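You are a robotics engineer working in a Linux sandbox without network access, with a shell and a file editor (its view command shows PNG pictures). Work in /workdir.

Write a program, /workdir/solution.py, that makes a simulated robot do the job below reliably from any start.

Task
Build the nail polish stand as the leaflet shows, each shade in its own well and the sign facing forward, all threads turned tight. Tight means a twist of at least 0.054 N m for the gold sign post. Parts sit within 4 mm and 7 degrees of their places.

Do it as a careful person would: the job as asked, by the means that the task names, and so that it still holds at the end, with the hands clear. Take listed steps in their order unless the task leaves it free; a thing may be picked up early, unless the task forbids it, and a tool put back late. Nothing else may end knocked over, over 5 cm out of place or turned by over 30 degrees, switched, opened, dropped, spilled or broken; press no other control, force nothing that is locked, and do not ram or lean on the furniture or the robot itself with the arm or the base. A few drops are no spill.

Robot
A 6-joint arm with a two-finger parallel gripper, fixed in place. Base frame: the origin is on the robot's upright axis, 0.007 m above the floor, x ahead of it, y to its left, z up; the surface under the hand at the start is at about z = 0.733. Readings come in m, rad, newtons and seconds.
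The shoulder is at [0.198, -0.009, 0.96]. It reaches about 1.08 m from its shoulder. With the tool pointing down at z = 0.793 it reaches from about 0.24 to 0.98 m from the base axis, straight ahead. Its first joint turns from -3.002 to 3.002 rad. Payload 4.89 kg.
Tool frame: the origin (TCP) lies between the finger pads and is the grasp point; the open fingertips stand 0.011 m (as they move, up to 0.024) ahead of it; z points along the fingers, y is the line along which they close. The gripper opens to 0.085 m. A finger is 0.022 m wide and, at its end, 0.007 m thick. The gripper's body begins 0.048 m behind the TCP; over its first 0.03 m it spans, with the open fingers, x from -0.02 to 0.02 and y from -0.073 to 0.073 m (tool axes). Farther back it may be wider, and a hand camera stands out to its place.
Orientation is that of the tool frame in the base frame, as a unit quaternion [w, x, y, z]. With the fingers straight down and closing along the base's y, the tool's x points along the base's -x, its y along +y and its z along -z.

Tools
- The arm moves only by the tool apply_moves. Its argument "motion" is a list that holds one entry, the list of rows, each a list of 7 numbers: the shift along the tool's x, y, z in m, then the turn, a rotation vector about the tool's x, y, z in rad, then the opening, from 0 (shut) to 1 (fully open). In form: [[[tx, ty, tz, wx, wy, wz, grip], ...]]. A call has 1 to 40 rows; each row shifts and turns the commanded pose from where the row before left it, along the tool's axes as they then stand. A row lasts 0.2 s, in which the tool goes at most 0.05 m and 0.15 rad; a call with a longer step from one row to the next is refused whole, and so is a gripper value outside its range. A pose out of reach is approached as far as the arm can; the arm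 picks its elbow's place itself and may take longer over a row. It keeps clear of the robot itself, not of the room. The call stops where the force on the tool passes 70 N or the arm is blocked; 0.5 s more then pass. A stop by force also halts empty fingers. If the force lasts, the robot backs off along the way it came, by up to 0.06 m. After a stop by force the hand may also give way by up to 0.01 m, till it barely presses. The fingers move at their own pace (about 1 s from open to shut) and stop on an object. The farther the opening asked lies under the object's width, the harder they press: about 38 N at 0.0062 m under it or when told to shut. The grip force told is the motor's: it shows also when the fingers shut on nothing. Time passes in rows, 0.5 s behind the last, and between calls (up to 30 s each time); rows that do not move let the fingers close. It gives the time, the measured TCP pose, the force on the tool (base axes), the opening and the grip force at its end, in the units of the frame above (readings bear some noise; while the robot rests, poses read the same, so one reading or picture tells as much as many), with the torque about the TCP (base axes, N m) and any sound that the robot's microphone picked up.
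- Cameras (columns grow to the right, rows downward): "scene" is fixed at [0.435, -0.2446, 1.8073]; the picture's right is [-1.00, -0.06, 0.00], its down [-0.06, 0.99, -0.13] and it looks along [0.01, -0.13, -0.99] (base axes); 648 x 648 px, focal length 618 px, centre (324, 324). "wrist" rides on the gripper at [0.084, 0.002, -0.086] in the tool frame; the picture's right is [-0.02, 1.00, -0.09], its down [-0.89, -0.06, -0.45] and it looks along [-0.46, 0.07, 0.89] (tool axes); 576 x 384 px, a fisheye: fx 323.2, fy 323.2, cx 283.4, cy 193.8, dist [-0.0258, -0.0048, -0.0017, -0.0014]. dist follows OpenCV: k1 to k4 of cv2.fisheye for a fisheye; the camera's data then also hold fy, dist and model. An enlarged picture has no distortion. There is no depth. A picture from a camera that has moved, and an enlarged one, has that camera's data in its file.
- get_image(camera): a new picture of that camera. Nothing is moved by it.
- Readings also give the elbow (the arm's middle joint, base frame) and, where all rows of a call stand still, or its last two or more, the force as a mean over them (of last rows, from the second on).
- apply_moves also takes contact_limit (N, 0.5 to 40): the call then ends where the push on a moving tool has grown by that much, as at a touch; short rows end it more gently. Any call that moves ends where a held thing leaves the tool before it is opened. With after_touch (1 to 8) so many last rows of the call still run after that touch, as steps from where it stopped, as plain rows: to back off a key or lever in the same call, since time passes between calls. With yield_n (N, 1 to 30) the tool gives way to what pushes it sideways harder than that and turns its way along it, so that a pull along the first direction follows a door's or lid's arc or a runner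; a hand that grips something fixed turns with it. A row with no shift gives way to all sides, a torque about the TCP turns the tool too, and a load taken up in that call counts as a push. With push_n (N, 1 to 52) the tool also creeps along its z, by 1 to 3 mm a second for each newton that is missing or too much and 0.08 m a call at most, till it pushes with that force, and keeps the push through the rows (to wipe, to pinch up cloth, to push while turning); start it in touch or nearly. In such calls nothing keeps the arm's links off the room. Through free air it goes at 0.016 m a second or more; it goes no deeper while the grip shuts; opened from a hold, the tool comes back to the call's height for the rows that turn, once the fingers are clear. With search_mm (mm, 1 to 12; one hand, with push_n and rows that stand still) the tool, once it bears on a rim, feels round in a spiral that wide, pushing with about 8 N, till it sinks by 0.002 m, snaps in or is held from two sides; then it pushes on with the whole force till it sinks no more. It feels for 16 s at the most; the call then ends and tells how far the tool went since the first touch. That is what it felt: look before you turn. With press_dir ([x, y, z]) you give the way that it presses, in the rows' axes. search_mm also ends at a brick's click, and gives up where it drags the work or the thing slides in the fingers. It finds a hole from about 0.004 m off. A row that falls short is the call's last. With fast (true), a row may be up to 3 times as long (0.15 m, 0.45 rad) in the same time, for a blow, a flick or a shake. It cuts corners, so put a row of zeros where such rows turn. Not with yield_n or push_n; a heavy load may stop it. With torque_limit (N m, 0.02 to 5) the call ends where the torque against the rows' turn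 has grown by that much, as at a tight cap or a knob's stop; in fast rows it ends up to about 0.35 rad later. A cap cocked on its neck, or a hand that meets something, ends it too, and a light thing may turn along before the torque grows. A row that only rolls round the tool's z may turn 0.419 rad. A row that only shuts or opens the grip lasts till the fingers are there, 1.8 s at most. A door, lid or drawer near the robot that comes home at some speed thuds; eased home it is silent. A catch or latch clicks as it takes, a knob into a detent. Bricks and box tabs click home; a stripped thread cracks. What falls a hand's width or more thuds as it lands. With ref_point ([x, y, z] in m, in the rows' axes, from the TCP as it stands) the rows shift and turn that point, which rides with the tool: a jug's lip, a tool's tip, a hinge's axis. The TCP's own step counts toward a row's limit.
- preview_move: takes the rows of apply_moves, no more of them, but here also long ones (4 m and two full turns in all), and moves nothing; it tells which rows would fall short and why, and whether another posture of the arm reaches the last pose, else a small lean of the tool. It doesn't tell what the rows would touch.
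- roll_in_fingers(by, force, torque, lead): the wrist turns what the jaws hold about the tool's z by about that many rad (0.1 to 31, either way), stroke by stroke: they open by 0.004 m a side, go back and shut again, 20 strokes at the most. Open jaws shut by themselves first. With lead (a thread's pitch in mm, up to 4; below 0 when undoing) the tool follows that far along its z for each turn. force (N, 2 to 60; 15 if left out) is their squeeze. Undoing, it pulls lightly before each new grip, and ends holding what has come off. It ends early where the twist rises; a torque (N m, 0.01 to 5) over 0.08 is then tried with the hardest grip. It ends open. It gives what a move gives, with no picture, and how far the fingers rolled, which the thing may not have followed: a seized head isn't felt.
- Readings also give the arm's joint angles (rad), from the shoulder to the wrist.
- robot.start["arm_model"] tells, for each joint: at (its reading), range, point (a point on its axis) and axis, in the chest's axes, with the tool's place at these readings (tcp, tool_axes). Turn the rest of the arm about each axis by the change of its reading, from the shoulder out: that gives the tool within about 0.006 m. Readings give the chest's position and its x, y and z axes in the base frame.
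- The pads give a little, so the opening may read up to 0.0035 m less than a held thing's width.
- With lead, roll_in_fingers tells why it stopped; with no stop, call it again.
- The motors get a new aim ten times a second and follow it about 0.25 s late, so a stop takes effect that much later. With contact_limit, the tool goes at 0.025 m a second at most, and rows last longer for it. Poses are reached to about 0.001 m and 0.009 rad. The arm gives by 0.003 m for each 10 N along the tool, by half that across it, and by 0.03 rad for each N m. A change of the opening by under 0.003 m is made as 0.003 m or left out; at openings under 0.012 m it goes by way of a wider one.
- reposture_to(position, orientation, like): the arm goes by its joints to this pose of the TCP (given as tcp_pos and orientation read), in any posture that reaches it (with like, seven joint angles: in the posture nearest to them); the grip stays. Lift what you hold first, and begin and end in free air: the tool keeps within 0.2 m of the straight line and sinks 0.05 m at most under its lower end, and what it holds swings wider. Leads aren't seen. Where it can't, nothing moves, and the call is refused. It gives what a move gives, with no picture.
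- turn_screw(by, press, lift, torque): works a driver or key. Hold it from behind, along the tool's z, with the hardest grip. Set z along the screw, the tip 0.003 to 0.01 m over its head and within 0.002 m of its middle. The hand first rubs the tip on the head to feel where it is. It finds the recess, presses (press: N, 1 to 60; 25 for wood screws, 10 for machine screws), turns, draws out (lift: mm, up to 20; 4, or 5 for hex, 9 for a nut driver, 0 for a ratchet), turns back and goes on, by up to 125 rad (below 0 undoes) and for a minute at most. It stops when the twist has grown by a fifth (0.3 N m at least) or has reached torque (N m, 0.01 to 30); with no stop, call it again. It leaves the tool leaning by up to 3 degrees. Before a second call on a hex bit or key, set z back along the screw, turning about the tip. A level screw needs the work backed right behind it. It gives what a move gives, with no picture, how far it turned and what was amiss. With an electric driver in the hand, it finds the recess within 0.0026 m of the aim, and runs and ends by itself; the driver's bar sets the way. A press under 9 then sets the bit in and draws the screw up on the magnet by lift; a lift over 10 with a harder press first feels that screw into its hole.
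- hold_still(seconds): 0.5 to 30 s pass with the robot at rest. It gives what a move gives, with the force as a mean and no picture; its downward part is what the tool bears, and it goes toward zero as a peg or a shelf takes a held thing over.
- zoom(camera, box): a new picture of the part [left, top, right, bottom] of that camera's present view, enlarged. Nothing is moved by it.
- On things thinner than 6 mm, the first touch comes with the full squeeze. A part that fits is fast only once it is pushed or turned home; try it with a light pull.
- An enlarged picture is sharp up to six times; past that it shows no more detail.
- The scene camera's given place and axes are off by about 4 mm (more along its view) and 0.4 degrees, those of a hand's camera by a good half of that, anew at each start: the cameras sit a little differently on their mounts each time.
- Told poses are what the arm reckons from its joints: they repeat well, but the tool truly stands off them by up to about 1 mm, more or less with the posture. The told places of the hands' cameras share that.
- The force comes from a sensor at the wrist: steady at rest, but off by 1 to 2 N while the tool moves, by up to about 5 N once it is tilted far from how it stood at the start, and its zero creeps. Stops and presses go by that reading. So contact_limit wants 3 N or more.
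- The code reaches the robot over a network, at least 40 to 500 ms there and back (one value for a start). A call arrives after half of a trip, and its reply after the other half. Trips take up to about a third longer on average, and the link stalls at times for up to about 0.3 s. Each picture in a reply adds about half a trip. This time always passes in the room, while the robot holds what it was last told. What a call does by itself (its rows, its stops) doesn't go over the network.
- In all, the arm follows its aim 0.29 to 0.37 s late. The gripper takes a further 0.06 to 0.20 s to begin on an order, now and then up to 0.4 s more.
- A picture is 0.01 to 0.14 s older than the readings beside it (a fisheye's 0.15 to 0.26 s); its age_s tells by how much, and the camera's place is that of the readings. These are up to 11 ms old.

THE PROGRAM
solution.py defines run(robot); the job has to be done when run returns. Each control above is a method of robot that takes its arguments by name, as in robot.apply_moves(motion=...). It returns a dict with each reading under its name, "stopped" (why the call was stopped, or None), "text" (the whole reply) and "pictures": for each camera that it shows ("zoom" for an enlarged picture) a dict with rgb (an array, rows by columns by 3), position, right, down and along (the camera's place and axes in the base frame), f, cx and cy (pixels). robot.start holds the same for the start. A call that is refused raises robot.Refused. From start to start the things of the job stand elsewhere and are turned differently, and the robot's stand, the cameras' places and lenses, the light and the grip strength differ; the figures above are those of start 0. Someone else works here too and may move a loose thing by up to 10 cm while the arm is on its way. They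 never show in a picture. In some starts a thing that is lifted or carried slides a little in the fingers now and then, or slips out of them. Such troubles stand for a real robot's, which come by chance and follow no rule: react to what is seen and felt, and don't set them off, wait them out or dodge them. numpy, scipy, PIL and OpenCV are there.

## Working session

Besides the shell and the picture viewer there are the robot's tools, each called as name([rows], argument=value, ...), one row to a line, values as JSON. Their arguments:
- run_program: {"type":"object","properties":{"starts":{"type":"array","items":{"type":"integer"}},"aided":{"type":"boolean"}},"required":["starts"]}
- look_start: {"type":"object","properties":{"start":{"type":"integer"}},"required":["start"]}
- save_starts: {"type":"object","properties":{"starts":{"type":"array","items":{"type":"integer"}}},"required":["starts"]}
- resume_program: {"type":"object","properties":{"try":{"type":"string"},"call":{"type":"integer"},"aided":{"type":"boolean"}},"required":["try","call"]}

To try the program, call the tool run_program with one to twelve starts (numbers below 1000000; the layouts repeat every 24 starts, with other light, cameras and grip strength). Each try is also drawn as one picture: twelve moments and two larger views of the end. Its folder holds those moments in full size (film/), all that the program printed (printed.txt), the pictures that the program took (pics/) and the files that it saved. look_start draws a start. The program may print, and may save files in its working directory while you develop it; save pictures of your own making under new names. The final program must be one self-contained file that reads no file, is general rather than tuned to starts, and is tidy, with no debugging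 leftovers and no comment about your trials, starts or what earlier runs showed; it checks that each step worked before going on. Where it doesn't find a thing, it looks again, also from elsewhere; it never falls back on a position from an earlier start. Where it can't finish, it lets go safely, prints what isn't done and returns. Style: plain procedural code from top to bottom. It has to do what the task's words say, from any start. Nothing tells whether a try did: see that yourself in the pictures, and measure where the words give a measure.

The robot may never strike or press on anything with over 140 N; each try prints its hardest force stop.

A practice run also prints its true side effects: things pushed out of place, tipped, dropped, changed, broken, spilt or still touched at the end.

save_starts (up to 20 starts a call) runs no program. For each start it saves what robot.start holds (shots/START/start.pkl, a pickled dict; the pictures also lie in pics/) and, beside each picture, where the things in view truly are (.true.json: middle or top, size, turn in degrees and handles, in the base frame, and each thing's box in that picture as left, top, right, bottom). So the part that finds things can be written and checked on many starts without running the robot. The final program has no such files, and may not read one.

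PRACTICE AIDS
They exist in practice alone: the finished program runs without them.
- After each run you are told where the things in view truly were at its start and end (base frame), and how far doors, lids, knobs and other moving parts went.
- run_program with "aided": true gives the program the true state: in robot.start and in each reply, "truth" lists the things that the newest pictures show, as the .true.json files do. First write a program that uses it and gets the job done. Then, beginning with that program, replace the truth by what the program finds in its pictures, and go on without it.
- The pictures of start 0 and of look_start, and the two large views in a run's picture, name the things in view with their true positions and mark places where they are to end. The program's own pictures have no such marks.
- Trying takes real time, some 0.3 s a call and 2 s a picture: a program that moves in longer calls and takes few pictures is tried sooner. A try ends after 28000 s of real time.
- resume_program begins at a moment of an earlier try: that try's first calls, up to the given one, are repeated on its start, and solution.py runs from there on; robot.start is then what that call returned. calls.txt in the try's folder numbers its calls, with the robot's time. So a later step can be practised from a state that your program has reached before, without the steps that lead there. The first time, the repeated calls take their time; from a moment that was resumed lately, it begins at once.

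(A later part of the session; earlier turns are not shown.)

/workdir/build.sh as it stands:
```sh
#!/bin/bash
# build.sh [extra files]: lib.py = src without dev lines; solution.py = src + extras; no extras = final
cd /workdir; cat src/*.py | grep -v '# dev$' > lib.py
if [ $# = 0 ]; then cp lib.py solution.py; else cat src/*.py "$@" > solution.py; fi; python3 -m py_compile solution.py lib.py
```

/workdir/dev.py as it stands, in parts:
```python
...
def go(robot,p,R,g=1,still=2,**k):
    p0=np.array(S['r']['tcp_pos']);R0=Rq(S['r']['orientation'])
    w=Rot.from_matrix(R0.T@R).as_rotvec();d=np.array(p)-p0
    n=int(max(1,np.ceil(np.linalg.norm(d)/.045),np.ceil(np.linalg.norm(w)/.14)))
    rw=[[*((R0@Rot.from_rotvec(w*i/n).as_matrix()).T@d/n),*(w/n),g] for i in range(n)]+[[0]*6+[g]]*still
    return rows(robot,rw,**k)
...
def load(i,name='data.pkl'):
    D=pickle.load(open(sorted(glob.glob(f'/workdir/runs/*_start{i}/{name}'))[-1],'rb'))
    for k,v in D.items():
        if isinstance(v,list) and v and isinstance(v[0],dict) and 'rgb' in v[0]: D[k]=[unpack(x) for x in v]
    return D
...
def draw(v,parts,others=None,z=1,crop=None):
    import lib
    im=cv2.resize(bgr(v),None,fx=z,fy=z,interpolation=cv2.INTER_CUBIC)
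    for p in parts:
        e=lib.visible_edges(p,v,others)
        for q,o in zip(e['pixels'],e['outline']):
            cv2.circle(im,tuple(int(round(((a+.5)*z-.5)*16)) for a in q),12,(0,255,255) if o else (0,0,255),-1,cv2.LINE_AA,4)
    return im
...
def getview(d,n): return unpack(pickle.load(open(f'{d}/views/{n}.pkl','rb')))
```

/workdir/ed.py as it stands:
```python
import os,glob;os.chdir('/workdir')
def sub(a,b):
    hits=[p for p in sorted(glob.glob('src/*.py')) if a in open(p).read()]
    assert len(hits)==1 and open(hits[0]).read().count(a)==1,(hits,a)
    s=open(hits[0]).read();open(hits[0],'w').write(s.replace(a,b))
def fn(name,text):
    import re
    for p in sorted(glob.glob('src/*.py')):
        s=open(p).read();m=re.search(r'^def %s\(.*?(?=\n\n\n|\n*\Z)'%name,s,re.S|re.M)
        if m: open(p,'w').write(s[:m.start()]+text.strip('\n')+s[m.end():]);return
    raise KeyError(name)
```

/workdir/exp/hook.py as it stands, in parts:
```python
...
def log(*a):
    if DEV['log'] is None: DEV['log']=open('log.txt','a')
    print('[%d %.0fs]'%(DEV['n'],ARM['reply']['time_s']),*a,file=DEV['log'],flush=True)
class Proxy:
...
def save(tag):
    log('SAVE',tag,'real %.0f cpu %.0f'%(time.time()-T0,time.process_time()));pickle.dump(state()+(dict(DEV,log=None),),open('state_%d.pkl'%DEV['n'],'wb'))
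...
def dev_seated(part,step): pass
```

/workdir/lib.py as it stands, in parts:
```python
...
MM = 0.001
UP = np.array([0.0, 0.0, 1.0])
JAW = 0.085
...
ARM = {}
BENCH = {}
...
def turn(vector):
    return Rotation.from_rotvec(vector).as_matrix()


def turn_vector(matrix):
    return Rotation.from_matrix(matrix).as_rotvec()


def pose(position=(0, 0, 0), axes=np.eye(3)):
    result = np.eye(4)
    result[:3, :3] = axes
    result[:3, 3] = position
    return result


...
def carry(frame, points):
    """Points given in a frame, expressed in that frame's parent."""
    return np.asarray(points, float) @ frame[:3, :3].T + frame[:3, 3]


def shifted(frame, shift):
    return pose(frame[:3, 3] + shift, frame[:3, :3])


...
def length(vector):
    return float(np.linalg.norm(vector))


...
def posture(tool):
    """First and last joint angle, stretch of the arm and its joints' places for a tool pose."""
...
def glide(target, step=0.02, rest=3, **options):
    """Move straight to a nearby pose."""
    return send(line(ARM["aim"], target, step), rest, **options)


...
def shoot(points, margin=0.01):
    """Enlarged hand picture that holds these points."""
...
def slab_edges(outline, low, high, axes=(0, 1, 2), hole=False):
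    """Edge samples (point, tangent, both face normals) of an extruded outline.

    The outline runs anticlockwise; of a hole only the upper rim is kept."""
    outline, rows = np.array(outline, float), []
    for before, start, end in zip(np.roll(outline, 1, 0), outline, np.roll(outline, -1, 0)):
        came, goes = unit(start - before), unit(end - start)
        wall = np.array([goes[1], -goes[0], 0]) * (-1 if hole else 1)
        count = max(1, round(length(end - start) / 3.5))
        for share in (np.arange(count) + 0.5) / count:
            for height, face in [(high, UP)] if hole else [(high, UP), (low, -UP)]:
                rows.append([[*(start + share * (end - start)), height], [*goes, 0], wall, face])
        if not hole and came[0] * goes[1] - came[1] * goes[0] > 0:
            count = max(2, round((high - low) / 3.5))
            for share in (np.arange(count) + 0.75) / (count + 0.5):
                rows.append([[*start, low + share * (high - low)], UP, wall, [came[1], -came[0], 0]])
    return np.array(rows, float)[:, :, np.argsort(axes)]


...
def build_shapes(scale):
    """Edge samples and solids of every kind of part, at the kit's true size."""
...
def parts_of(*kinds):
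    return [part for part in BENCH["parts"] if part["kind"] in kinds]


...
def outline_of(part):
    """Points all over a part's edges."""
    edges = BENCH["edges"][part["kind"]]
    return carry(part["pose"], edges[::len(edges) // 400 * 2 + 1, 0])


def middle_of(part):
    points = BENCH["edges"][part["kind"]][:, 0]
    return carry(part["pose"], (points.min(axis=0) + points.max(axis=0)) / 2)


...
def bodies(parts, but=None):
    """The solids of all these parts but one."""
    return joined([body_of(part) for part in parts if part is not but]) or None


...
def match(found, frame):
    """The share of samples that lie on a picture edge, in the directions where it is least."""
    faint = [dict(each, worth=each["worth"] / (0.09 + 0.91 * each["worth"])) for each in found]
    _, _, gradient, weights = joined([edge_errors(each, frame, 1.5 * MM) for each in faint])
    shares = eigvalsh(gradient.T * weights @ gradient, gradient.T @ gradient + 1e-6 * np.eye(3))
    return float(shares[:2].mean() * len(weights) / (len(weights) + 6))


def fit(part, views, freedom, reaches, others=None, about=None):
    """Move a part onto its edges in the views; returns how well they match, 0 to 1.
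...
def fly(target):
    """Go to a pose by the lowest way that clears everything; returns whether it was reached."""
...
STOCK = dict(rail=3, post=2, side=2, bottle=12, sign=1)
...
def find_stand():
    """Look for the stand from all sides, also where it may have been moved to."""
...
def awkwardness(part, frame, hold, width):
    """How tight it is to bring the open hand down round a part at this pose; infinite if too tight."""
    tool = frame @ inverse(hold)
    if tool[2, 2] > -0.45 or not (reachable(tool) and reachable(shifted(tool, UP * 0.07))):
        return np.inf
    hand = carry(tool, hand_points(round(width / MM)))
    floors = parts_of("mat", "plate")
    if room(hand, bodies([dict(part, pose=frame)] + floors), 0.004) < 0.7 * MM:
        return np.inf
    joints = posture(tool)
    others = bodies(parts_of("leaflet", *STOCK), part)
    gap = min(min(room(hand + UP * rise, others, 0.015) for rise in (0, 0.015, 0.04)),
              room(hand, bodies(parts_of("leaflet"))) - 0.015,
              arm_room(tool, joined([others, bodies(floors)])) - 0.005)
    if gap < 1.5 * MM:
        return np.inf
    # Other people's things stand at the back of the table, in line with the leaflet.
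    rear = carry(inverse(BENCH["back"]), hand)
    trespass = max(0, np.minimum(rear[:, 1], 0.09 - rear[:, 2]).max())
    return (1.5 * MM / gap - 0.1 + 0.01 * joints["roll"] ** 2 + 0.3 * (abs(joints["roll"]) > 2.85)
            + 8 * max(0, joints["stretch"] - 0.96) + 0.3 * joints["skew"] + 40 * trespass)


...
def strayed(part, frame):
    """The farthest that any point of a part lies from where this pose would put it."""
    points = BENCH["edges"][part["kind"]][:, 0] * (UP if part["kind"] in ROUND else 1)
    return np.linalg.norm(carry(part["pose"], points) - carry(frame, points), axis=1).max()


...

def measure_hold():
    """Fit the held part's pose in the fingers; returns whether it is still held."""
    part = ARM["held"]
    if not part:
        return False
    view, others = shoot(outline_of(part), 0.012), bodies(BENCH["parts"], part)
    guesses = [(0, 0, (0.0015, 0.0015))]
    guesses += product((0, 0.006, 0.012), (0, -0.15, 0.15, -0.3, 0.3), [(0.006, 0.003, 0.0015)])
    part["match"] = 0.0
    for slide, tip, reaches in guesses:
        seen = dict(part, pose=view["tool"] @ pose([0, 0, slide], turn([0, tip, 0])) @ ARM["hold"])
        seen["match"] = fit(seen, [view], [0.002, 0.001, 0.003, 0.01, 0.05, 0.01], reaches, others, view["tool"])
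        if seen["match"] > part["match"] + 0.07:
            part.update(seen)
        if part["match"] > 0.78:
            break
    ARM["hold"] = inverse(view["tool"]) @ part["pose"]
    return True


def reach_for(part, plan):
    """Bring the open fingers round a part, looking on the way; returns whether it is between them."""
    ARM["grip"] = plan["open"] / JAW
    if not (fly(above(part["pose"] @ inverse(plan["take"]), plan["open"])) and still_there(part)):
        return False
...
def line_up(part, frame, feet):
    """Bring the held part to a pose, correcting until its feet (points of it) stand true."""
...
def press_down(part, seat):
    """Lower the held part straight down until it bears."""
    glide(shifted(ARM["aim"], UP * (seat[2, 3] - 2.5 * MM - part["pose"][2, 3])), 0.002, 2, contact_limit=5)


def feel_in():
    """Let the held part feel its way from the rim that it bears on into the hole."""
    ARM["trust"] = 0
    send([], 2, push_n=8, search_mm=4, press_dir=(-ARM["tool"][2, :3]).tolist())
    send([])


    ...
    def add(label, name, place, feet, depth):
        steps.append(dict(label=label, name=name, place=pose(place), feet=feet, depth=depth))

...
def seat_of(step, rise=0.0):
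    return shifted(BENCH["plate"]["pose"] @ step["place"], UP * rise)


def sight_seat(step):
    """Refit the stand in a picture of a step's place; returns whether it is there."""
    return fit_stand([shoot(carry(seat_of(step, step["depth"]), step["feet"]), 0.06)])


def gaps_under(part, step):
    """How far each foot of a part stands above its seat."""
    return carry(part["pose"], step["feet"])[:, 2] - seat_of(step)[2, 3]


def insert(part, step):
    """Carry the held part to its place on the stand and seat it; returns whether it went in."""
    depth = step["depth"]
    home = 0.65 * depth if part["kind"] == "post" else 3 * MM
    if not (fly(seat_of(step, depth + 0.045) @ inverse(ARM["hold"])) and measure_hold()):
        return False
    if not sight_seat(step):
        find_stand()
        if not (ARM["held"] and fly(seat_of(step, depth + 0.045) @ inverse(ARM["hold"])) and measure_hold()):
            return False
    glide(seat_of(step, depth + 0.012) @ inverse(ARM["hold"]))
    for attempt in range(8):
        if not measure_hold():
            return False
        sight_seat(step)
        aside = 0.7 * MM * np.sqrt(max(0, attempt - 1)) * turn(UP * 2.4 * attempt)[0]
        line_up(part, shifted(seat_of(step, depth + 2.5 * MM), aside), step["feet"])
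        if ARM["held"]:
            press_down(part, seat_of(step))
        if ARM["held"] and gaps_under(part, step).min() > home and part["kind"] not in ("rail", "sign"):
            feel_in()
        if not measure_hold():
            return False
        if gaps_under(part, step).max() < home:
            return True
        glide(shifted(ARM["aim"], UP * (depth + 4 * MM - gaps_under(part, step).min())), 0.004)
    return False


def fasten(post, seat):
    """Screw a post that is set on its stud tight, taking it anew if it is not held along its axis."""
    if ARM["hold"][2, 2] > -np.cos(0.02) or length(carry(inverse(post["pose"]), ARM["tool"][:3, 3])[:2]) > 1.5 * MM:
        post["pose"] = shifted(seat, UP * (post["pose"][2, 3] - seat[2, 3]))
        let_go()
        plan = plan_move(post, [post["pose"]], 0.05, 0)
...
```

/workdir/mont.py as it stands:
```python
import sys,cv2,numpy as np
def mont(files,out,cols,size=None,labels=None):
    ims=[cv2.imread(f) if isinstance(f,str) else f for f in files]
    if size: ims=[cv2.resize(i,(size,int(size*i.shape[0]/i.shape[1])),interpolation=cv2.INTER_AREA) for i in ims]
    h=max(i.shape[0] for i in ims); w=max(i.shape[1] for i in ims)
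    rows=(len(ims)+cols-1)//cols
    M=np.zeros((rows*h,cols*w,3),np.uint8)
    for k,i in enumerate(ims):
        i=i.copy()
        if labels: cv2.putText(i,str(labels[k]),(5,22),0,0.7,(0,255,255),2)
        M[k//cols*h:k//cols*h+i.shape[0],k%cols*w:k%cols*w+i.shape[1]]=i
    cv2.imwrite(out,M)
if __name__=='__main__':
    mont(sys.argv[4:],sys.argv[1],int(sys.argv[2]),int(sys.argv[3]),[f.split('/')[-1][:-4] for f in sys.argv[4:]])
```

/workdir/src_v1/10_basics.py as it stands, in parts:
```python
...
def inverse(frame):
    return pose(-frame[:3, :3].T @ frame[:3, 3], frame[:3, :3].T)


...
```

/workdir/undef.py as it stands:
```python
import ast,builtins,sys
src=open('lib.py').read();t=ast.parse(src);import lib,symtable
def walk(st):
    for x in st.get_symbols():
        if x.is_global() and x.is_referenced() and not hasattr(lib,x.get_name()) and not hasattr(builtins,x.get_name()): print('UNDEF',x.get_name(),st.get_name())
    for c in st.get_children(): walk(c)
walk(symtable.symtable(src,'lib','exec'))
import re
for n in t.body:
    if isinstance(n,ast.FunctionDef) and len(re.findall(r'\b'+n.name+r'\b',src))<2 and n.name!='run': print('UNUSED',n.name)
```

View /workdir/tmp/a.png

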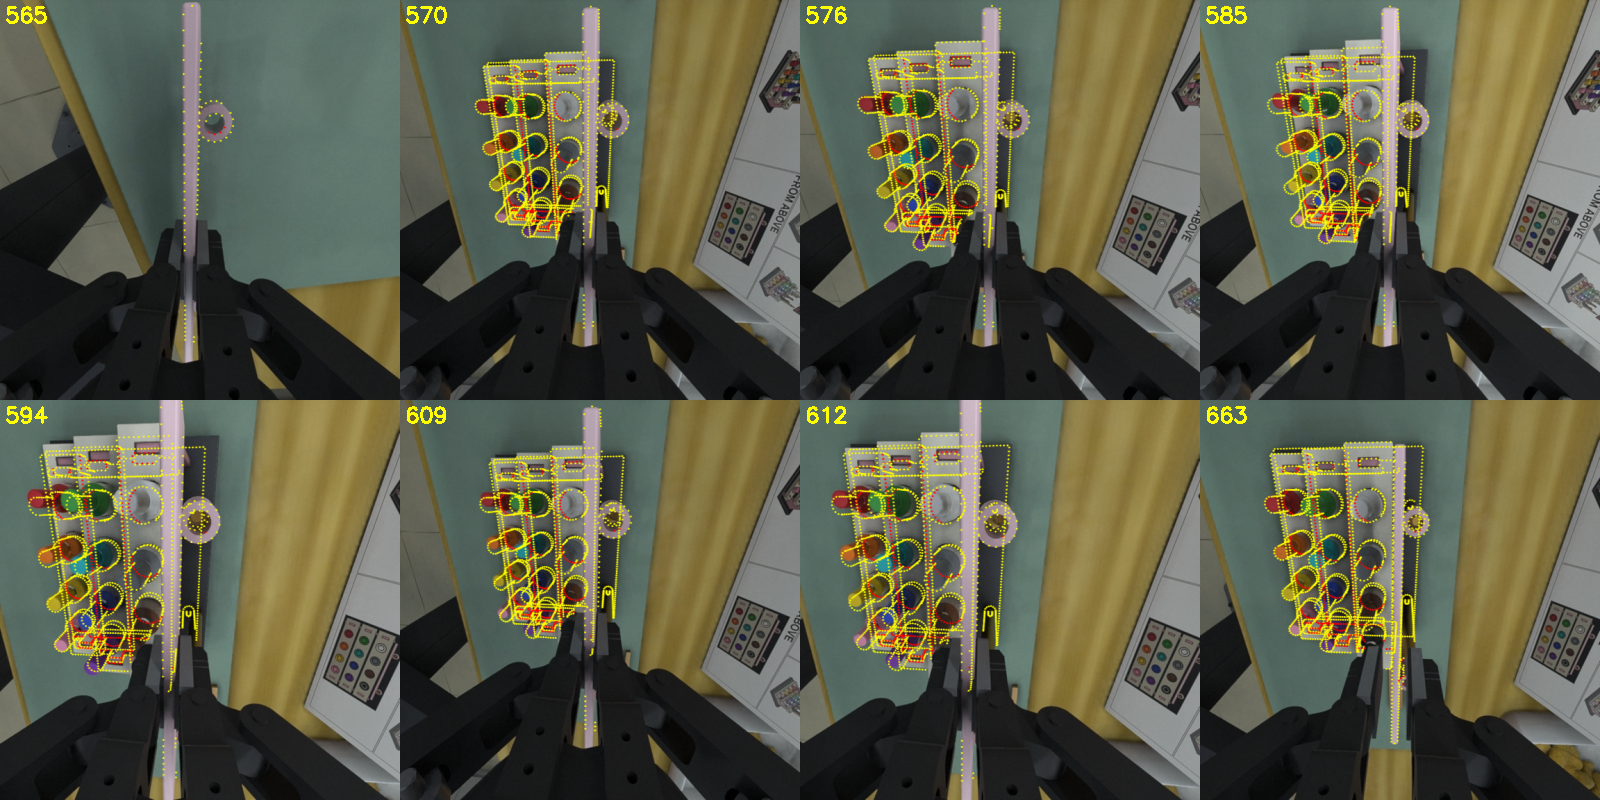

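```bash
cd /workdir && export OMP_NUM_THREADS=1 OPENBLAS_NUM_THREADS=1 && cat > tmp/u4.py <<'E'
import sys;sys.path.insert(0,'/workdir')
from dev import *
import lib
from lib import *
d='runs/023_start33'
a,b,_=pickle.load(open(d+'/state_663.pkl','rb'));ARM.update(a);BENCH.update(b);build_shapes(BENCH['scale'])
def six(F): return np.r_[(F[:3,3]*1000).round(2),(turn_vector(F[:3,:3])*1000).round(1)]
v=getview(d,565);s=[p for p in v['parts'] if p['kind']=='sign'][0];H=inverse(v['tool'])@s['pose'];ims=[]
for n in (565,567,570,576):
    v=getview(d,n);s=[p for p in v['parts'] if p['kind']=='sign'][0];o=bodies(v['parts'],s)
    for slide,tip,r in [(0,0,(.0015,.0015))]+[(0,t,(.006,.003,.0015)) for t in (0,-.15,.15)]:
        p=dict(s,pose=v['tool']@pose([0,0,slide],turn([0,tip,0]))@H)
        q=fit(p,[v],[0.002, 0.001, 0.003, 0.01, 0.05, 0.01],r,o,v['tool']);print(n,tip,round(q,2),six(inverse(v['tool'])@p['pose']@inverse(H)))
        if n in(565,576) and (len(r)==2 or tip<0): ims.append(draw(v,[p],o,2)[:700,400:750])
cv2.imwrite('tmp/a.png',np.hstack(ims))
E
python3 tmp/u4.py
```

```text
565 0 0.76 [ 0.15 -0.2   0.81  2.9   0.2  -0.5 ]
565 0 0.8 [ 0.19 -0.19  0.68  3.   -0.4  -0.7 ]
565 -0.15 0.87 [  1.81  -0.35  -1.78   0.3  -88.2    0.4 ]
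565 0.15 0.5 [ -0.72  -0.18   1.28   6.3  117.7    3.2 ]
567 0 0.72 [ 0.15 -0.22  0.85  2.    0.4   0.3 ]
567 0 0.82 [ 0.19 -0.22  0.74  2.2  -0.3   0.3 ]
567 -0.15 0.42 [  -0.38   -0.32   -0.62   -0.9  -138.     -0.4 ]
567 0.15 0.62 [-0.75 -0.3   2.26  1.6  54.6   1.9 ]
570 0 0.7 [ 0.15 -0.2   0.89  2.5   0.5   0.3 ]
570 0 0.81 [ 0.19 -0.19  0.79  2.7  -0.2   0.2 ]
570 -0.15 0.87 [  1.77  -0.08  -1.54   2.   -87.7   -1.9 ]
570 0.15 0.61 [-0.73 -0.25  2.36  2.7  50.5   2.  ]
576 0 0.7 [ 0.16 -0.2   0.94  1.6  -1.2  -0.7 ]
576 0 0.81 [ 0.2  -0.2   0.84  1.8  -1.8  -0.7 ]
576 -0.15 0.87 [  1.75  -0.11  -1.5    0.7  -87.1   -2.9 ]
576 0.15 0.61 [-0.75 -0.26  2.33  1.8  49.8   1.1 ]
```

View /workdir/tmp/a.png

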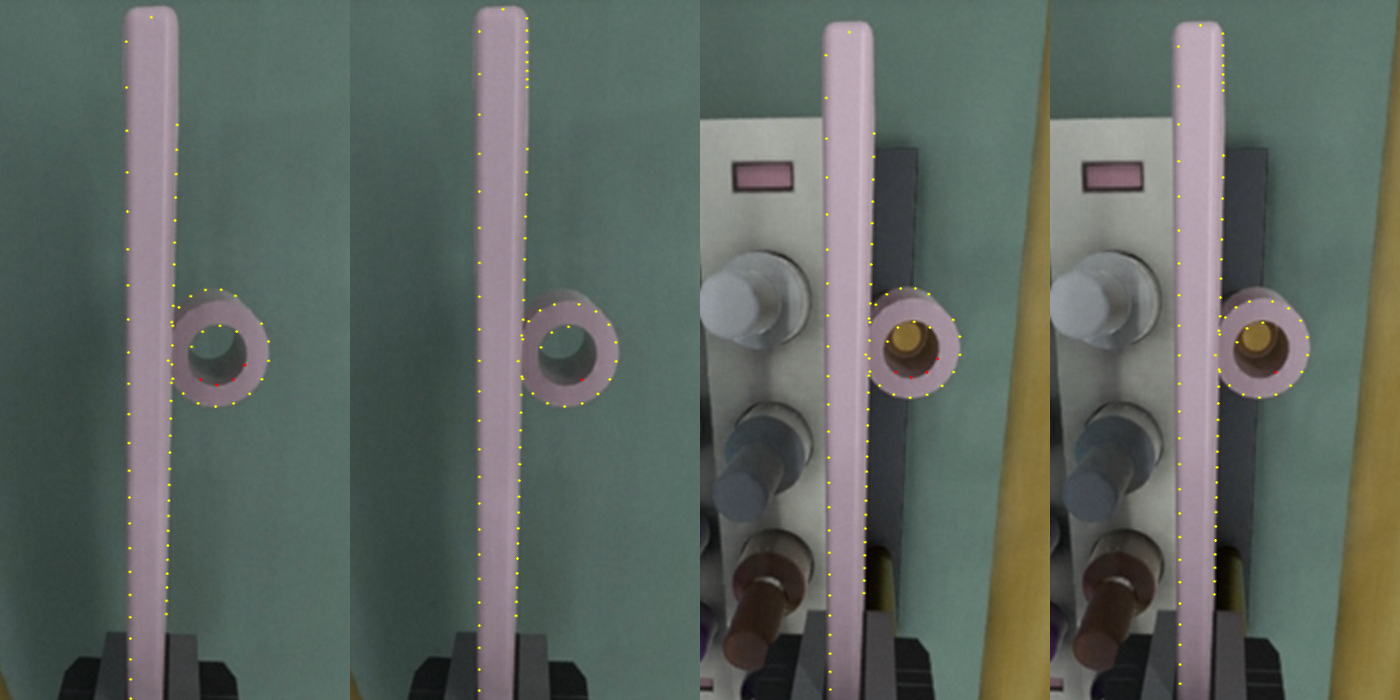

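```bash
cd /workdir && export OMP_NUM_THREADS=1 OPENBLAS_NUM_THREADS=1 && cat > tmp/u5.py <<'E'
# hold benchmark: prior at grasp taken as truth (first hold view of each pick + later views), perturbed by fake slides
import sys,re;sys.path.insert(0,'/workdir')
from dev import *
import lib
from lib import *
def six(F): return np.r_[(F[:3,3]*1000).round(1),(turn_vector(F[:3,:3])*1000).round(0)]
kinds=sys.argv[1:];R=[]
for d in sorted(glob.glob('runs/02[023]_start*')):
    a,b,_=pickle.load(open(sorted(glob.glob(d+'/state_*.pkl'))[0],'rb'));ARM.update(a);BENCH.update(b);build_shapes(BENCH['scale'])
    txt=open(d+'/log.txt').read().split('STEP ')[1:];nb=0
    for t in txt:
        kind=re.match(r'(.*?) \d',t)[1].split()[-1]
        if kind not in kinds: continue
        nb+=1
        if kind=='bottle' and nb%4: continue
        hs=re.findall(r'hold (\d+) [\d.]+ \[([^\]]*)\]',t.split('pressed')[0])[:3]
        if not hs or any(abs(float(h[1].split()[2]))>1.9 or abs(float(h[1].split()[0]))>2.5 for h in hs): continue
        H=None
        for n,_ in hs[::2]:
            v=getview(d,int(n));BENCH['parts']=v['parts'];p=min(parts_of(kind),key=lambda p:length(middle_of(p)-carry(v['tool'],[0,0,.03]))+(p['state']=='built'))
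            if H is None: H=inverse(v['tool'])@p['pose']
            lib.shoot=lambda *a:v
            for k,(sl,tp) in enumerate(((0,0),(.002,.02),(.004,-.04),(.007,.05),(.004,.1),(.005,-.1))):
                ARM.update(held=p,hold=inverse(pose([0,0,sl],turn([0,tp,0])))@H);p['pose']=v['tool']@ARM['hold']
                measure_hold();e=strayed(p,v['tool']@H)*1000;R.append((k,e,p['match']))
                if e>(2.5 if k==0 else 99): print(d[5:],n,kind,k,round(p['match'],2),round(e,1),six(ARM['hold']@inverse(H)))
R=np.array(R)
for k in range(6): r=R[R[:,0]==k];print(kinds,k,len(r),'bad',(r[:,1]>2.5).sum(),'median %.2f'%np.median(r[:,1]),'match min %.2f med %.2f'%(r[:,2].min(),np.median(r[:,2])))
E
python3 tmp/u5.py sign > tmp/o0.txt & python3 tmp/u5.py side > tmp/o4.txt; wait; cat tmp/o0.txt tmp/o4.txt
```

```text
020_start4 696 sign 0 0.83 7.3 [-2.9  0.7  1.5 -2.  53.  -5. ]
020_start4 701 sign 0 0.67 12.9 [  -0.4    0.4   -2.2   -6.  -103.    -7. ]
023_start33 565 sign 0 0.87 10.4 [  1.8  -0.3  -1.8   0.  -88.    0. ]
['sign'] 0 25 bad 3 median 0.90 match min 0.67 med 0.88
['sign'] 1 25 bad 7 median 1.96 match min 0.69 med 0.88
['sign'] 2 25 bad 5 median 1.86 match min 0.72 med 0.86
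['sign'] 3 25 bad 19 median 4.32 match min 0.74 med 0.86
['sign'] 4 25 bad 14 median 3.78 match min 0.72 med 0.86
['sign'] 5 25 bad 16 median 3.52 match min 0.73 med 0.86
['side'] 0 31 bad 0 median 0.98 match min 0.80 med 0.88
['side'] 1 31 bad 7 median 1.58 match min 0.79 med 0.87
['side'] 2 31 bad 10 median 1.97 match min 0.79 med 0.84
['side'] 3 31 bad 16 median 2.59 match min 0.79 med 0.86
['side'] 4 31 bad 17 median 2.89 match min 0.70 med 0.82
['side'] 5 31 bad 13 median 2.13 match min 0.77 med 0.87
```

```bash
cd /workdir && export OMP_NUM_THREADS=1 OPENBLAS_NUM_THREADS=1 && python3 - <<'E'
s=open('tmp/u5.py').read()
s=s.replace("enumerate(((0,0),(.002,.02),(.004,-.04),(.007,.05),(.004,.1),(.005,-.1)))","enumerate((((0,0,0),0),((0,0,.002),0),((0,0,.004),0),((0,0,.007),0),((.003,0,0),0),((-.004,0,.002),0),((0,0,.002),.1),((0,0,0),-.1)))").replace("pose([0,0,sl],","pose(sl,")
s=s.replace("for k in range(6): r=R[R[:,0]==k];print(kinds,k,len(r),'bad',(r[:,1]>2.5).sum(),'median %.2f'%np.median(r[:,1]),'match min %.2f med %.2f'%(r[:,2].min(),np.median(r[:,2])))",
"print(kinds,len(R)//8,'bad',[int((R[R[:,0]==k,1]>2.5).sum()) for k in range(8)],'median',[round(float(np.median(R[R[:,0]==k,1])),1) for k in range(8)],'match min %.2f med %.2f'%(R[::8,2].min(),np.median(R[::8,2])),'%.0fs'%time.process_time())")
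s=s.replace("        nb+=1\n","        nb+=1\n        if 'start4'==d[-6:] and t.startswith('sign 0'): continue\n")
open('tmp/u5.py','w').write(s)
E
run(){ python3 tmp/u5.py sign > tmp/o0.txt & python3 tmp/u5.py side > tmp/o4.txt; wait; cat tmp/o0.txt tmp/o4.txt; }; run
cat > tmp/e.py <<'E'
import sys;sys.path.insert(0,'/workdir')
from ed import *
sub("count = max(1, round(length(end - start) / 3.5))","count = max(3, round(length(end - start) / 3.5))")
sub("count = max(2, round((high - low) / 3.5))","count = max(3, round((high - low) / 3.5))")
fn("measure_hold",'''
def measure_hold():
    """Fit the held part's pose in the fingers; returns whether it is still held.

    Thin parts are seen edge on, so a slide, and still more a turn, has to show clearly."""
    part = ARM["held"]
    if not part:
        return False
    view, others = shoot(outline_of(part), 0.012), bodies(BENCH["parts"], part)
    guesses = [(x, z, None) for x in (0, -0.004, 0.004) for z in (0, 0.003, 0.006, 0.01)]
    guesses += [(0, z, tip) for z in (0, 0.008) for tip in (0, -0.15, 0.15, -0.3, 0.3)]
    best = -np.inf
    for x, z, tip in guesses:
        seen = dict(part, pose=view["tool"] @ pose([x, 0, z], turn([0, tip or 0, 0])) @ ARM["hold"])
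        freedom = [0.003, 0.001, 0.003, 0.01, 0.0005 if tip is None else 0.05, 0.01]
        seen["match"] = fit(seen, [view], freedom, (0.004, 0.002, 0.001), others, view["tool"])
        score = seen["match"] - min(0.04, 15 * strayed(seen, view["tool"] @ ARM["hold"])) - 0.1 * (tip is not None)
        if score > best:
            best = score
            part.update(seen)
    log("  hold", view["n"], round(part["match"], 2), six(inverse(view["tool"]) @ part["pose"] @ inverse(ARM["hold"])), ARM["width"])  # dev
    ARM["hold"] = inverse(view["tool"]) @ part["pose"]
    return True
''')
E
python3 tmp/e.py; ./build.sh exp/hook.py; run
sed -i 's/edge_errors(each, frame, 1.5 \* MM)/edge_errors(each, frame, 0.7 * MM)/' lib.py; run
```

```text
023_start33 565 sign 0 0.87 10.4 [  1.8  -0.3  -1.8   0.  -88.    0. ]
['sign'] 23 bad [1, 0, 11, 11, 15, 20, 12, 18] median [0.8, 1.2, 2.4, 1.2, 4.9, 14.7, 8.5, 5.5] match min 0.79 med 0.88 13s
['side'] 31 bad [0, 1, 5, 1, 4, 28, 22, 15] median [1.0, 1.1, 1.5, 1.1, 2.0, 5.7, 3.7, 2.2] match min 0.80 med 0.88 13s
['sign'] 23 bad [0, 0, 0, 0, 0, 0, 14, 17] median [0.6, 0.8, 0.8, 0.7, 0.7, 0.8, 10.7, 3.9] match min 0.80 med 0.90 60s
['side'] 31 bad [0, 0, 0, 0, 0, 0, 14, 18] median [0.7, 0.7, 0.7, 0.7, 0.7, 0.7, 2.2, 2.8] match min 0.81 med 0.87 64s
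['sign'] 23 bad [0, 0, 0, 0, 0, 0, 14, 17] median [0.7, 0.9, 0.8, 0.7, 0.6, 0.8, 10.7, 3.4] match min 0.68 med 0.82 61s
['side'] 31 bad [0, 0, 0, 0, 0, 0, 22, 19] median [0.7, 0.7, 0.7, 0.8, 0.7, 0.7, 9.9, 2.9] match min 0.71 med 0.77 65s
```

```bash
cd /workdir && export OMP_NUM_THREADS=1 OPENBLAS_NUM_THREADS=1 && ./build.sh exp/hook.py; (python3 tmp/u5.py rail; python3 tmp/u5.py post) > tmp/o0.txt & python3 tmp/u5.py bottle > tmp/o4.txt; wait; cat tmp/o0.txt tmp/o4.txt; sed -n '/STEP right post/,/gaps/p' runs/023_start39/log.txt | tr -s ' ' | cut -c1-120
```

```text
['rail'] 46 bad [0, 0, 0, 0, 0, 0, 0, 0] median [0.7, 0.7, 0.7, 0.7, 0.7, 0.7, 0.9, 0.9] match min 0.93 med 0.96 139s
['post'] 33 bad [0, 0, 0, 0, 0, 1, 16, 4] median [0.7, 0.8, 0.8, 0.8, 0.7, 0.8, 2.5, 1.0] match min 0.87 med 0.92 53s
['bottle'] 48 bad [0, 0, 0, 0, 0, 0, 33, 23] median [0.6, 0.8, 0.7, 0.7, 0.7, 0.6, 7.5, 2.3] match min 0.72 med 0.80 54s
[103 344s] STEP right post 0 [311.6 142.6 -14.7] True cost 0.00 total 0.00 spare 0.016 
[105 350s] glance post 105 0.85 [ 0.33 0.01 0. 0. 0. -0.5 ]
[107 354s] glance post 107 0.89 [0.18 0.13 0. 0. 0. 1.6 ]
[108 357s] shut 0.0129 0.012961427541707616 [-0.6, 1.4, -0.3]
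[110 360s] hold 110 0.93 [-0.08 -0.05 -0.25 -0.9 1.7 -0.1 ] 0.0129
[112 367s] hold 112 0.93 [-0.07 -0.01 0.02 -0. -0.5 -0.1 ] 0.0129
[113 367s] stand 113 0.87 [-0.11 0.26 -0.01 -0. 0. 0.8 ]
[115 369s] hold 115 0.91 [-0.02 0.02 0.03 0.1 0.3 -0.1 ] 0.0129
[116 369s] stand 116 0.83 [ 0.22 -0.28 -0.01 -0. 0. 0.2 ]
[117 372s] miss [-0.69 -0.24]
[118 374s] miss [-0.69 -0.24]
[119 375s] miss [ 0.39 -0.21]
[120 377s] pressed [-0.7 0.19 10.48 2.8 -0.7 0.3 ] [-0.3, 1.1, -0.1] True
[121 377s] apply_moves {'push_n': 8, 'search_mm': 4, 'press_dir': [0.0, -0.0, 1.0]} wrist_force: [-0.2, 1.4, -0.2]|mean 
[123 385s] hold 123 0.92 [-0.16 -0.01 -0.13 -1.2 7.7 -0.1 ] 0.0129
[123 385s] gaps [3.6]
```

```bash
cd /workdir && export OMP_NUM_THREADS=1 OPENBLAS_NUM_THREADS=1 && cat > tmp/u6.py <<'E'
import sys,re;sys.path.insert(0,'/workdir')
from dev import *
from lib import *
d='runs/023_start33'
a,b,_=pickle.load(open(d+'/state_663.pkl','rb'));ARM.update(a);BENCH.update(b);build_shapes(BENCH['scale'])
print(ARM['root'])
for n in (560,562,565):
    v=getview(d,n);print(v['tool'][:3,3],v['tool'][:3,2],{k:np.round(x,3) for k,x in posture(v['tool']).items()})
for d in sorted(glob.glob('runs/02[023]_start*')):
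    a,b,_=pickle.load(open(sorted(glob.glob(d+'/state_*.pkl'))[0],'rb'));ARM.update(a)
    P=[posture(pickle.load(open(f,'rb'))['tool']) for f in glob.glob(d+'/views/*.pkl')]
    print(d,'min radius %.3f stretch %.3f..%.3f'%(min(p['radius'] for p in P),min(p['stretch'] for p in P),max(p['stretch'] for p in P)))
E
python3 tmp/u6.py; sed -n '625,632p' runs/023_start33/calls.txt
```

```text
[0.06 0.   0.96]
[ 0.327  -0.2065  0.8563] [-0.0026  0.0004 -1.    ] {'waist': np.float64(-1.065), 'radius': np.float64(0.338), 'skew': np.float64(0.002), 'roll': np.float64(1.554), 'stretch': np.float64(0.308), 'places': array([[ 0.328, -0.207,  1.098],
       [ 0.279, -0.119,  1.099],
       [ 0.162, -0.184,  1.099],
       [ 0.03 ,  0.054,  1.38 ]])}
[ 0.3269 -0.2066  0.7933] [-0.0028  0.0004 -1.    ] {'waist': np.float64(-1.065), 'radius': np.float64(0.338), 'skew': np.float64(0.002), 'roll': np.float64(1.554), 'stretch': np.float64(0.274), 'places': array([[ 0.328, -0.207,  1.035],
       [ 0.279, -0.119,  1.036],
       [ 0.162, -0.184,  1.036],
       [ 0.075, -0.027,  1.384]])}
[ 0.327  -0.2063  0.8237] [-0.0031  0.0004 -1.    ] {'waist': np.float64(-1.064), 'radius': np.float64(0.338), 'skew': np.float64(0.002), 'roll': np.float64(1.555), 'stretch': np.float64(0.288), 'places': array([[ 0.328, -0.206,  1.066],
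       [ 0.279, -0.119,  1.066],
       [ 0.162, -0.184,  1.066],
       [ 0.051,  0.016,  1.385]])}
runs/020_start0 min radius 0.314 stretch 0.307..0.981
runs/020_start4 min radius 0.324 stretch 0.261..0.989
runs/022_start1 min radius 0.337 stretch 0.279..0.988
runs/022_start17 min radius 0.371 stretch 0.323..0.989
runs/023_start32 min radius 0.431 stretch 0.387..0.988
runs/023_start33 min radius 0.274 stretch 0.251..0.985
runs/023_start39 min radius 0.285 stretch 0.254..0.987
runs/023_start40 min radius 0.414 stretch 0.368..0.989
625 1528.5 s zoom
626 1531.1 s apply_moves
627 1539.0 s apply_moves
628 1547.8 s apply_moves
629 1549.6 s apply_moves
630 1549.7 s zoom
631 1552.2 s apply_moves
632 1553.8 s apply_moves
```

```bash
cd /workdir && export OMP_NUM_THREADS=1 OPENBLAS_NUM_THREADS=1 && cat > tmp/e.py <<'E'
import sys;sys.path.insert(0,'/workdir')
from ed import *
fn("measure_hold",'''
def measure_hold():
    """Fit the held part's pose in the fingers; returns whether it is still held.

    A slide has to show clearly to be believed, and so has the turn of a thin part, seen edge on."""
    part = ARM["held"]
    if not part:
        return False
    view, others = shoot(outline_of(part), 0.012), bodies(BENCH["parts"], part)
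    guesses = [([x, 0, z], 0, 0.0005, 0) for x in (0, -0.004, 0.004) for z in (0, 0.003, 0.006, 0.01)]
    guesses += [([0, 0, z], tip, 0.05, 0.1 if ARM["span"] < 0.008 else 0.02)
                for z in (0, 0.008) for tip in (0, -0.1, 0.1, -0.25, 0.25)]
    best = -np.inf
    for slide, tip, play, doubt in guesses:
        seen = dict(part, pose=view["tool"] @ pose(slide, turn([0, tip, 0])) @ ARM["hold"])
        seen["match"] = fit(seen, [view], [0.003, 0.001, 0.003, 0.01, play, 0.01], (0.004, 0.002, 0.001),
                            others, view["tool"])
        score = seen["match"] - doubt - min(0.04, 15 * strayed(seen, view["tool"] @ ARM["hold"]))
        if score > best:
            best = score
            part.update(seen)
    log("  hold", view["n"], round(part["match"], 2), six(inverse(view["tool"]) @ part["pose"] @ inverse(ARM["hold"])), ARM["width"])  # dev
    ARM["hold"] = inverse(view["tool"]) @ part["pose"]
    return True
''')
fn("insert",'''
def insert(part, step):
    """Carry the held part to its place on the stand; returns whether it is far enough in to be let go."""
    depth = step["depth"]
    if not (fly(seat_of(step, depth + 0.045) @ inverse(ARM["hold"])) and measure_hold()):
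        return False
    if not sight_seat(step):
        find_stand()
        if not (ARM["held"] and fly(seat_of(step, depth + 0.045) @ inverse(ARM["hold"])) and measure_hold()):
            return False
    glide(seat_of(step, depth + 0.012) @ inverse(ARM["hold"]))
    for attempt in range(6):
        if not measure_hold():
            return False
        sight_seat(step)
        aside = 0.7 * MM * np.sqrt(max(0, attempt - 1)) * turn(UP * 2.4 * attempt)[0]
        line_up(part, shifted(seat_of(step, depth + 2.5 * MM), aside), step["feet"])
        if ARM["held"]:
            press_down(part, seat_of(step))
        if ARM["held"] and gaps_under(part, step).min() > 0.6 * depth and part["kind"] not in ("rail", "sign"):
            feel_in()
        if not measure_hold():
            return False
        gaps = gaps_under(part, step)
        log("    gaps", (gaps / MM).round(1))  # dev
        if gaps.max() < 0.6 * depth:
            dev_seated(part, step)  # dev
            return True
        # A part that holds fast under a light pull is in, but cocked, and settles once it is free.
        if glide(shifted(ARM["aim"], UP * (depth + 6 * MM - gaps.min())), 0.004, contact_limit=6)["stopped"]:
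            log("  STUCK", ARM["reply"]["stopped"])  # dev
            return bool(ARM["held"])
    return False
''')
sub('''            + 8 * max(0, joints["stretch"] - 0.96) + 0.3''','''            + 8 * max(0, joints["stretch"] - 0.96) + 3 * max(0, 0.36 - joints["stretch"])
            + 0.3''')
E
python3 tmp/e.py; ./build.sh exp/hook.py; python3 undef.py; python3 tmp/u5.py post > tmp/o0.txt & python3 tmp/u5.py bottle > tmp/o4.txt; wait; cat tmp/o0.txt tmp/o4.txt; grep -h -B1 -A1 'left the tool' runs/02[023]*/log.txt | grep -E 'FIND' | tr -s ' '; cat mock.py
```

```text
['post'] 33 bad [0, 0, 0, 0, 0, 1, 7, 0] median [0.7, 0.9, 0.8, 0.9, 0.7, 0.8, 1.3, 0.7] match min 0.87 med 0.92 58s
['bottle'] 48 bad [0, 0, 1, 2, 0, 0, 7, 2] median [0.6, 0.8, 0.7, 0.8, 0.7, 0.6, 1.3, 0.6] match min 0.72 med 0.80 54s
[240 740s] FIND AGAIN rail [ 236.8 -156.3 163. ]
[114 383s] FIND AGAIN post [ 58.8 70.5 117.5]
[245 765s] FIND AGAIN rail [249.9 -7.9 130. ]
[384 1070s] FIND AGAIN teal bottle [ -61.9 -114.8 133.4]
[164 604s] FIND AGAIN side [164.8 19.8 77.2]
[242 783s] FIND AGAIN rail [ 263.4 -155.3 13.7]
[518 1323s] FIND AGAIN sign [-114.1 181. 77.1]
# mock.py start seed failrate : logic test of solution.py with stubbed perception
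import sys,os;sys.path.insert(0,'/workdir')
from dev import *
import solution as s,copy
os.makedirs('/workdir/tmp/m',exist_ok=True);os.chdir('/workdir/tmp/m');os.system('rm -f *.txt *.pkl')
i,seed,rate=int(sys.argv[1]),int(sys.argv[2]),float(sys.argv[3]);rng=np.random.default_rng(seed)
D=load(i);a,b=pickle.load(open(f'/workdir/data/bench{i}.pkl','rb'))
class R:
    class Refused(Exception): pass
    start=D['start'];T=s.pose(start['tcp_pos'],Rq(start['orientation']));w=.085;t=0;lost=False
    def rep(r,stop=None):
        q=Rot.from_matrix(r.T[:3,:3]).as_quat()
        return {'tcp_pos':r.T[:3,3].copy(),'orientation':[q[3],*q[:3]],'grip_width':r.w,'stopped':stop,'text':'','time_s':r.t,'wrist_force':[0,0,0],'ft_torque':[0,0,0.1*(stop=='torque')],'joint angles':[0]*7}
    def apply_moves(r,motion,**k):
        assert 1<=len(motion[0])<=40
        for row in motion[0][:3 if 'torque_limit' in k else 40]:
            assert s.length(row[:3])<=.05 and s.length(row[3:6])<=.15 and 0<=row[6]<=1,row
            r.T=r.T@s.pose(row[:3],s.turn(row[3:6]));r.t+=max(.2,s.length(row[:3])/.025*('contact_limit' in k))
            j=s.posture(r.T)
            if j['stretch']>.996 or abs(j['roll'])>3.0 or j['waist']<-1.95: s.log('LIMIT',j['stretch'],j['roll'],j['waist'])
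            if row[6]>0: r.lost=False
            r.w=row[6]*.085 if row[6]>0 or r.lost else s.ARM['span']
        if row[6]==0 and rng.random()<rate: r.lost=True;r.w=0;return r.rep('the held thing left the tool')
        return r.rep('torque' if 'torque_limit' in k else None)
    def roll_in_fingers(r,**k): r.w=.021;r.t+=110;return r.rep('twist')
    def hold_still(r,**k): return r.rep()
def shoot(m,h):
    T=s.ARM['tool'];return dict(n=0,tool=T,told=T@s.ARM['mount'],pose=s.camera_on(T),f=500,centre=np.array([288,288.]),rgb=np.ones((576,576,3),np.float32),hand=s.placed(s.gripper_solids(s.ARM['width']),T))
s.shoot_window=shoot
s.fit=lambda *a,**k:0.2 if rng.random()<rate else 0.9
gone=[];_f=s.forget
def forget(p): gone.append(p);_f(p)
s.forget=forget
def spot(kind,count,*a):
    out=[]
    for p in [p for p in gone if p['kind']==kind][-count:]:
        rests=s.resting_poses(kind)[:1 if kind=='rail' else 2];rest=rests[rng.integers(len(rests))]
        P=s.free_places(p,rest[:3,:3],rng.uniform(0,6.3,4))
        out.append(dict(kind=kind,name=kind,state='loose',match=.9,pose=P[rng.integers(len(P))] if P else p['pose']))
    return out
s.spot=spot
def fp():
    s.ARM.update({k:a[k] for k in('mount','lens')});s.BENCH.update(b);s.build_shapes(b['scale']);return []
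s.find_plate=fp;s.read_leaflet=lambda:b['order']
r=R();s.run(r);print('sim time',r.t,'calls',s.DEV['n']);os.system('grep -c "FIND AGAIN" log.txt; grep LIMIT log.txt | head -5; grep -A30 Traceback log.txt')
```

```bash
cd /workdir && cat > exp/drop.py <<'E'

# forced drops, to exercise the recovery
DROP=dict(rng=None,done=set(),p=dict(post=1,side=1,rail=1,bottle=.45,sign=1))
_ga=Proxy.__getattr__
def _ga2(s,k):
    g=_ga(s,k)
    if k!='apply_moves': return g
    def h(**kw):
        rows=kw['motion'][0];p=ARM['held']
        if DROP['rng'] is None: DROP['rng']=np.random.default_rng(int(s.start['pictures']['scene']['rgb'].sum()))
        if p and len(kw)==1 and len(rows)>18 and DROP['label'] not in DROP['done']:
            DROP['done'].add(DROP['label'])
            if DROP['rng'].random()<DROP['p'][p['kind']]:
                k=int(DROP['rng'].uniform(.25,.62)*len(rows));o=(ARM['width']+.012)/JAW
                log('FORCED DROP',k,len(rows))
                r=g(motion=[rows[:k]+[q[:6]+[o] for q in rows[k:k+2]]+[[0]*6+[o]]*2+[[0]*7]])
                return dict(r,stopped='the held thing left the tool')
        return g(**kw)
    return h
Proxy.__getattr__=_ga2
_bi=build_in
def build_in(step):
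    DROP['label']=step['label']
    try: _bi(step)
    except RuntimeError as e:
        log('GAVE UP',step['label'],e);save('fail')
        if 'bottle' not in step['label']: raise
        if 'not found' in str(e):
            for k in STOCK: STOCK[k]=len(parts_of(k))
E
./build.sh exp/hook.py exp/drop.py
```

```text
(no output)
```

run_program(starts=[27,29])

```text
start 27: the program ran to its end; ended at 1576 s after 526 calls; force stops 0; side effects: polish yellow on the floor; polish green on the floor; polish grey on the floor; stand row0 was dropped, not set down; picture: runs/024_start27/film.png
truly, at the start (base frame, m): pink stepped side middle [0.177, -0.513, 0.8], turned -92.0 degrees; pink stepped side middle [0.175, -0.569, 0.8], turned -92.0 degrees; cream bottle rail middle [0.139, -0.319, 0.757], turned -5.0 degrees; cream bottle rail middle [0.146, -0.376, 0.757], turned -4.0 degrees; cream bottle rail middle [0.136, -0.441, 0.757], turned -10.0 degrees; red nail polish middle [0.706, -0.508, 0.784], turned 74.0 degrees; orange nail polish middle [0.678, -0.369, 0.784], turned -57.0 degrees; yellow nail polish middle [0.366, -0.343, 0.784], turned -113.0 degrees; pink nail polish middle [0.44, -0.292, 0.784], turned -137.0 degrees; green nail polish middle [0.403, -0.313, 0.784], turned 137.0 degrees; teal nail polish middle [0.65, -0.302, 0.784], turned -129.0 degrees; blue nail polish middle [0.763, -0.405, 0.784], turned -110.0 degrees; purple nail polish middle [0.599, -0.435, 0.784], turned 64.0 degrees; white nail polish middle [0.769, -0.525, 0.784], turned -34.0 degrees; grey nail polish middle [0.465, -0.34, 0.784], turned -174.0 degrees; brown nail polish middle [0.737, -0.347, 0.784], turned 12.0 degrees
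truly, at the end (base frame, m): pink stepped side middle [0.354, -0.411, 0.804], turned 154.0 degrees; pink stepped side middle [0.53, -0.495, 0.804], turned 154.0 degrees; cream bottle rail middle [0.459, -0.324, 0.757], turned -10.0 degrees; cream bottle rail middle [0.442, -0.454, 0.817], turned 154.0 degrees; cream bottle rail middle [0.461, -0.412, 0.785], turned 154.0 degrees; red nail polish middle [0.706, -0.509, 0.784], turned 74.0 degrees; orange nail polish middle [0.678, -0.369, 0.784], turned -57.0 degrees; yellow nail polish middle [0.3, 0.031, 0.007], turned -156.0 degrees; pink nail polish middle [0.438, -0.287, 0.784], turned -132.0 degrees; green nail polish middle [0.354, -0.381, 0.007], turned 158.0 degrees; teal nail polish middle [0.65, -0.302, 0.784], turned -129.0 degrees; blue nail polish middle [0.763, -0.405, 0.784], turned -110.0 degrees; purple nail polish middle [0.599, -0.435, 0.784], turned 64.0 degrees; white nail polish middle [0.769, -0.525, 0.784], turned -34.0 degrees; grey nail polish middle [0.467, -0.379, 0.007], turned -2.0 degrees; brown nail polish middle [0.737, -0.347, 0.784], turned 12.0 degrees
Stopped: not found: bottle, bottle, bottle. Not done: back rail, white bottle, grey bottle, brown bottle, black bottle, green bottle, teal bottle, blue bottle, purple bottle, red bottle, orange bottle, yellow bottle, pink bottle, sign

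start 29: the program ran to its end; ended at 1128 s after 343 calls; force stops 0; side effects: none; picture: runs/024_start29/film.png
truly, at the start (base frame, m): pink stepped side middle [0.256, -0.543, 0.796], turned -86.0 degrees; pink stepped side middle [0.26, -0.598, 0.796], turned -86.0 degrees; cream bottle rail middle [0.209, -0.328, 0.755], turned -8.0 degrees; cream bottle rail middle [0.2, -0.423, 0.755], turned 6.0 degrees; cream bottle rail middle [0.215, -0.482, 0.755], turned 5.0 degrees; red nail polish middle [0.701, -0.26, 0.769], turned 163.0 degrees; orange nail polish middle [0.694, -0.468, 0.781], turned 174.0 degrees; yellow nail polish middle [0.4, -0.301, 0.781], turned 174.0 degrees; pink nail polish middle [0.75, -0.46, 0.781], turned 17.0 degrees; green nail polish middle [0.406, -0.352, 0.781], turned 115.0 degrees; teal nail polish middle [0.789, -0.301, 0.781], turned -77.0 degrees; blue nail polish middle [0.805, -0.462, 0.781], turned -76.0 degrees; purple nail polish middle [0.748, -0.326, 0.781], turned 161.0 degrees; white nail polish middle [0.675, -0.432, 0.781], turned 95.0 degrees; grey nail polish middle [0.857, -0.443, 0.769], turned 87.0 degrees; brown nail polish middle [0.553, -0.322, 0.781], turned -140.0 degrees
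truly, at the end (base frame, m): pink stepped side middle [0.255, -0.533, 0.795], turned -86.0 degrees; pink stepped side middle [0.261, -0.606, 0.796], turned -86.0 degrees; cream bottle rail middle [0.209, -0.328, 0.755], turned -8.0 degrees; cream bottle rail middle [0.2, -0.423, 0.755], turned 6.0 degrees; cream bottle rail middle [0.215, -0.482, 0.755], turned 5.0 degrees; red nail polish middle [0.701, -0.26, 0.769], turned 163.0 degrees; orange nail polish middle [0.694, -0.468, 0.781], turned 174.0 degrees; yellow nail polish middle [0.4, -0.301, 0.781], turned 174.0 degrees; pink nail polish middle [0.75, -0.46, 0.781], turned 17.0 degrees; green nail polish middle [0.406, -0.352, 0.781], turned 115.0 degrees; teal nail polish middle [0.789, -0.301, 0.781], turned -77.0 degrees; blue nail polish middle [0.805, -0.462, 0.781], turned -76.0 degrees; purple nail polish middle [0.748, -0.326, 0.781], turned 161.0 degrees; white nail polish middle [0.675, -0.432, 0.781], turned 95.0 degrees; grey nail polish middle [0.857, -0.443, 0.769], turned 87.0 degrees; brown nail polish middle [0.553, -0.322, 0.781], turned -140.0 degrees
Stopped: not found: post. Not done: right post, left side, right side, front rail, middle rail, back rail, white bottle, grey bottle, brown bottle, black bottle, green bottle, teal bottle, blue bottle, purple bottle, red bottle, orange bottle, yellow bottle, pink bottle, sign
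```

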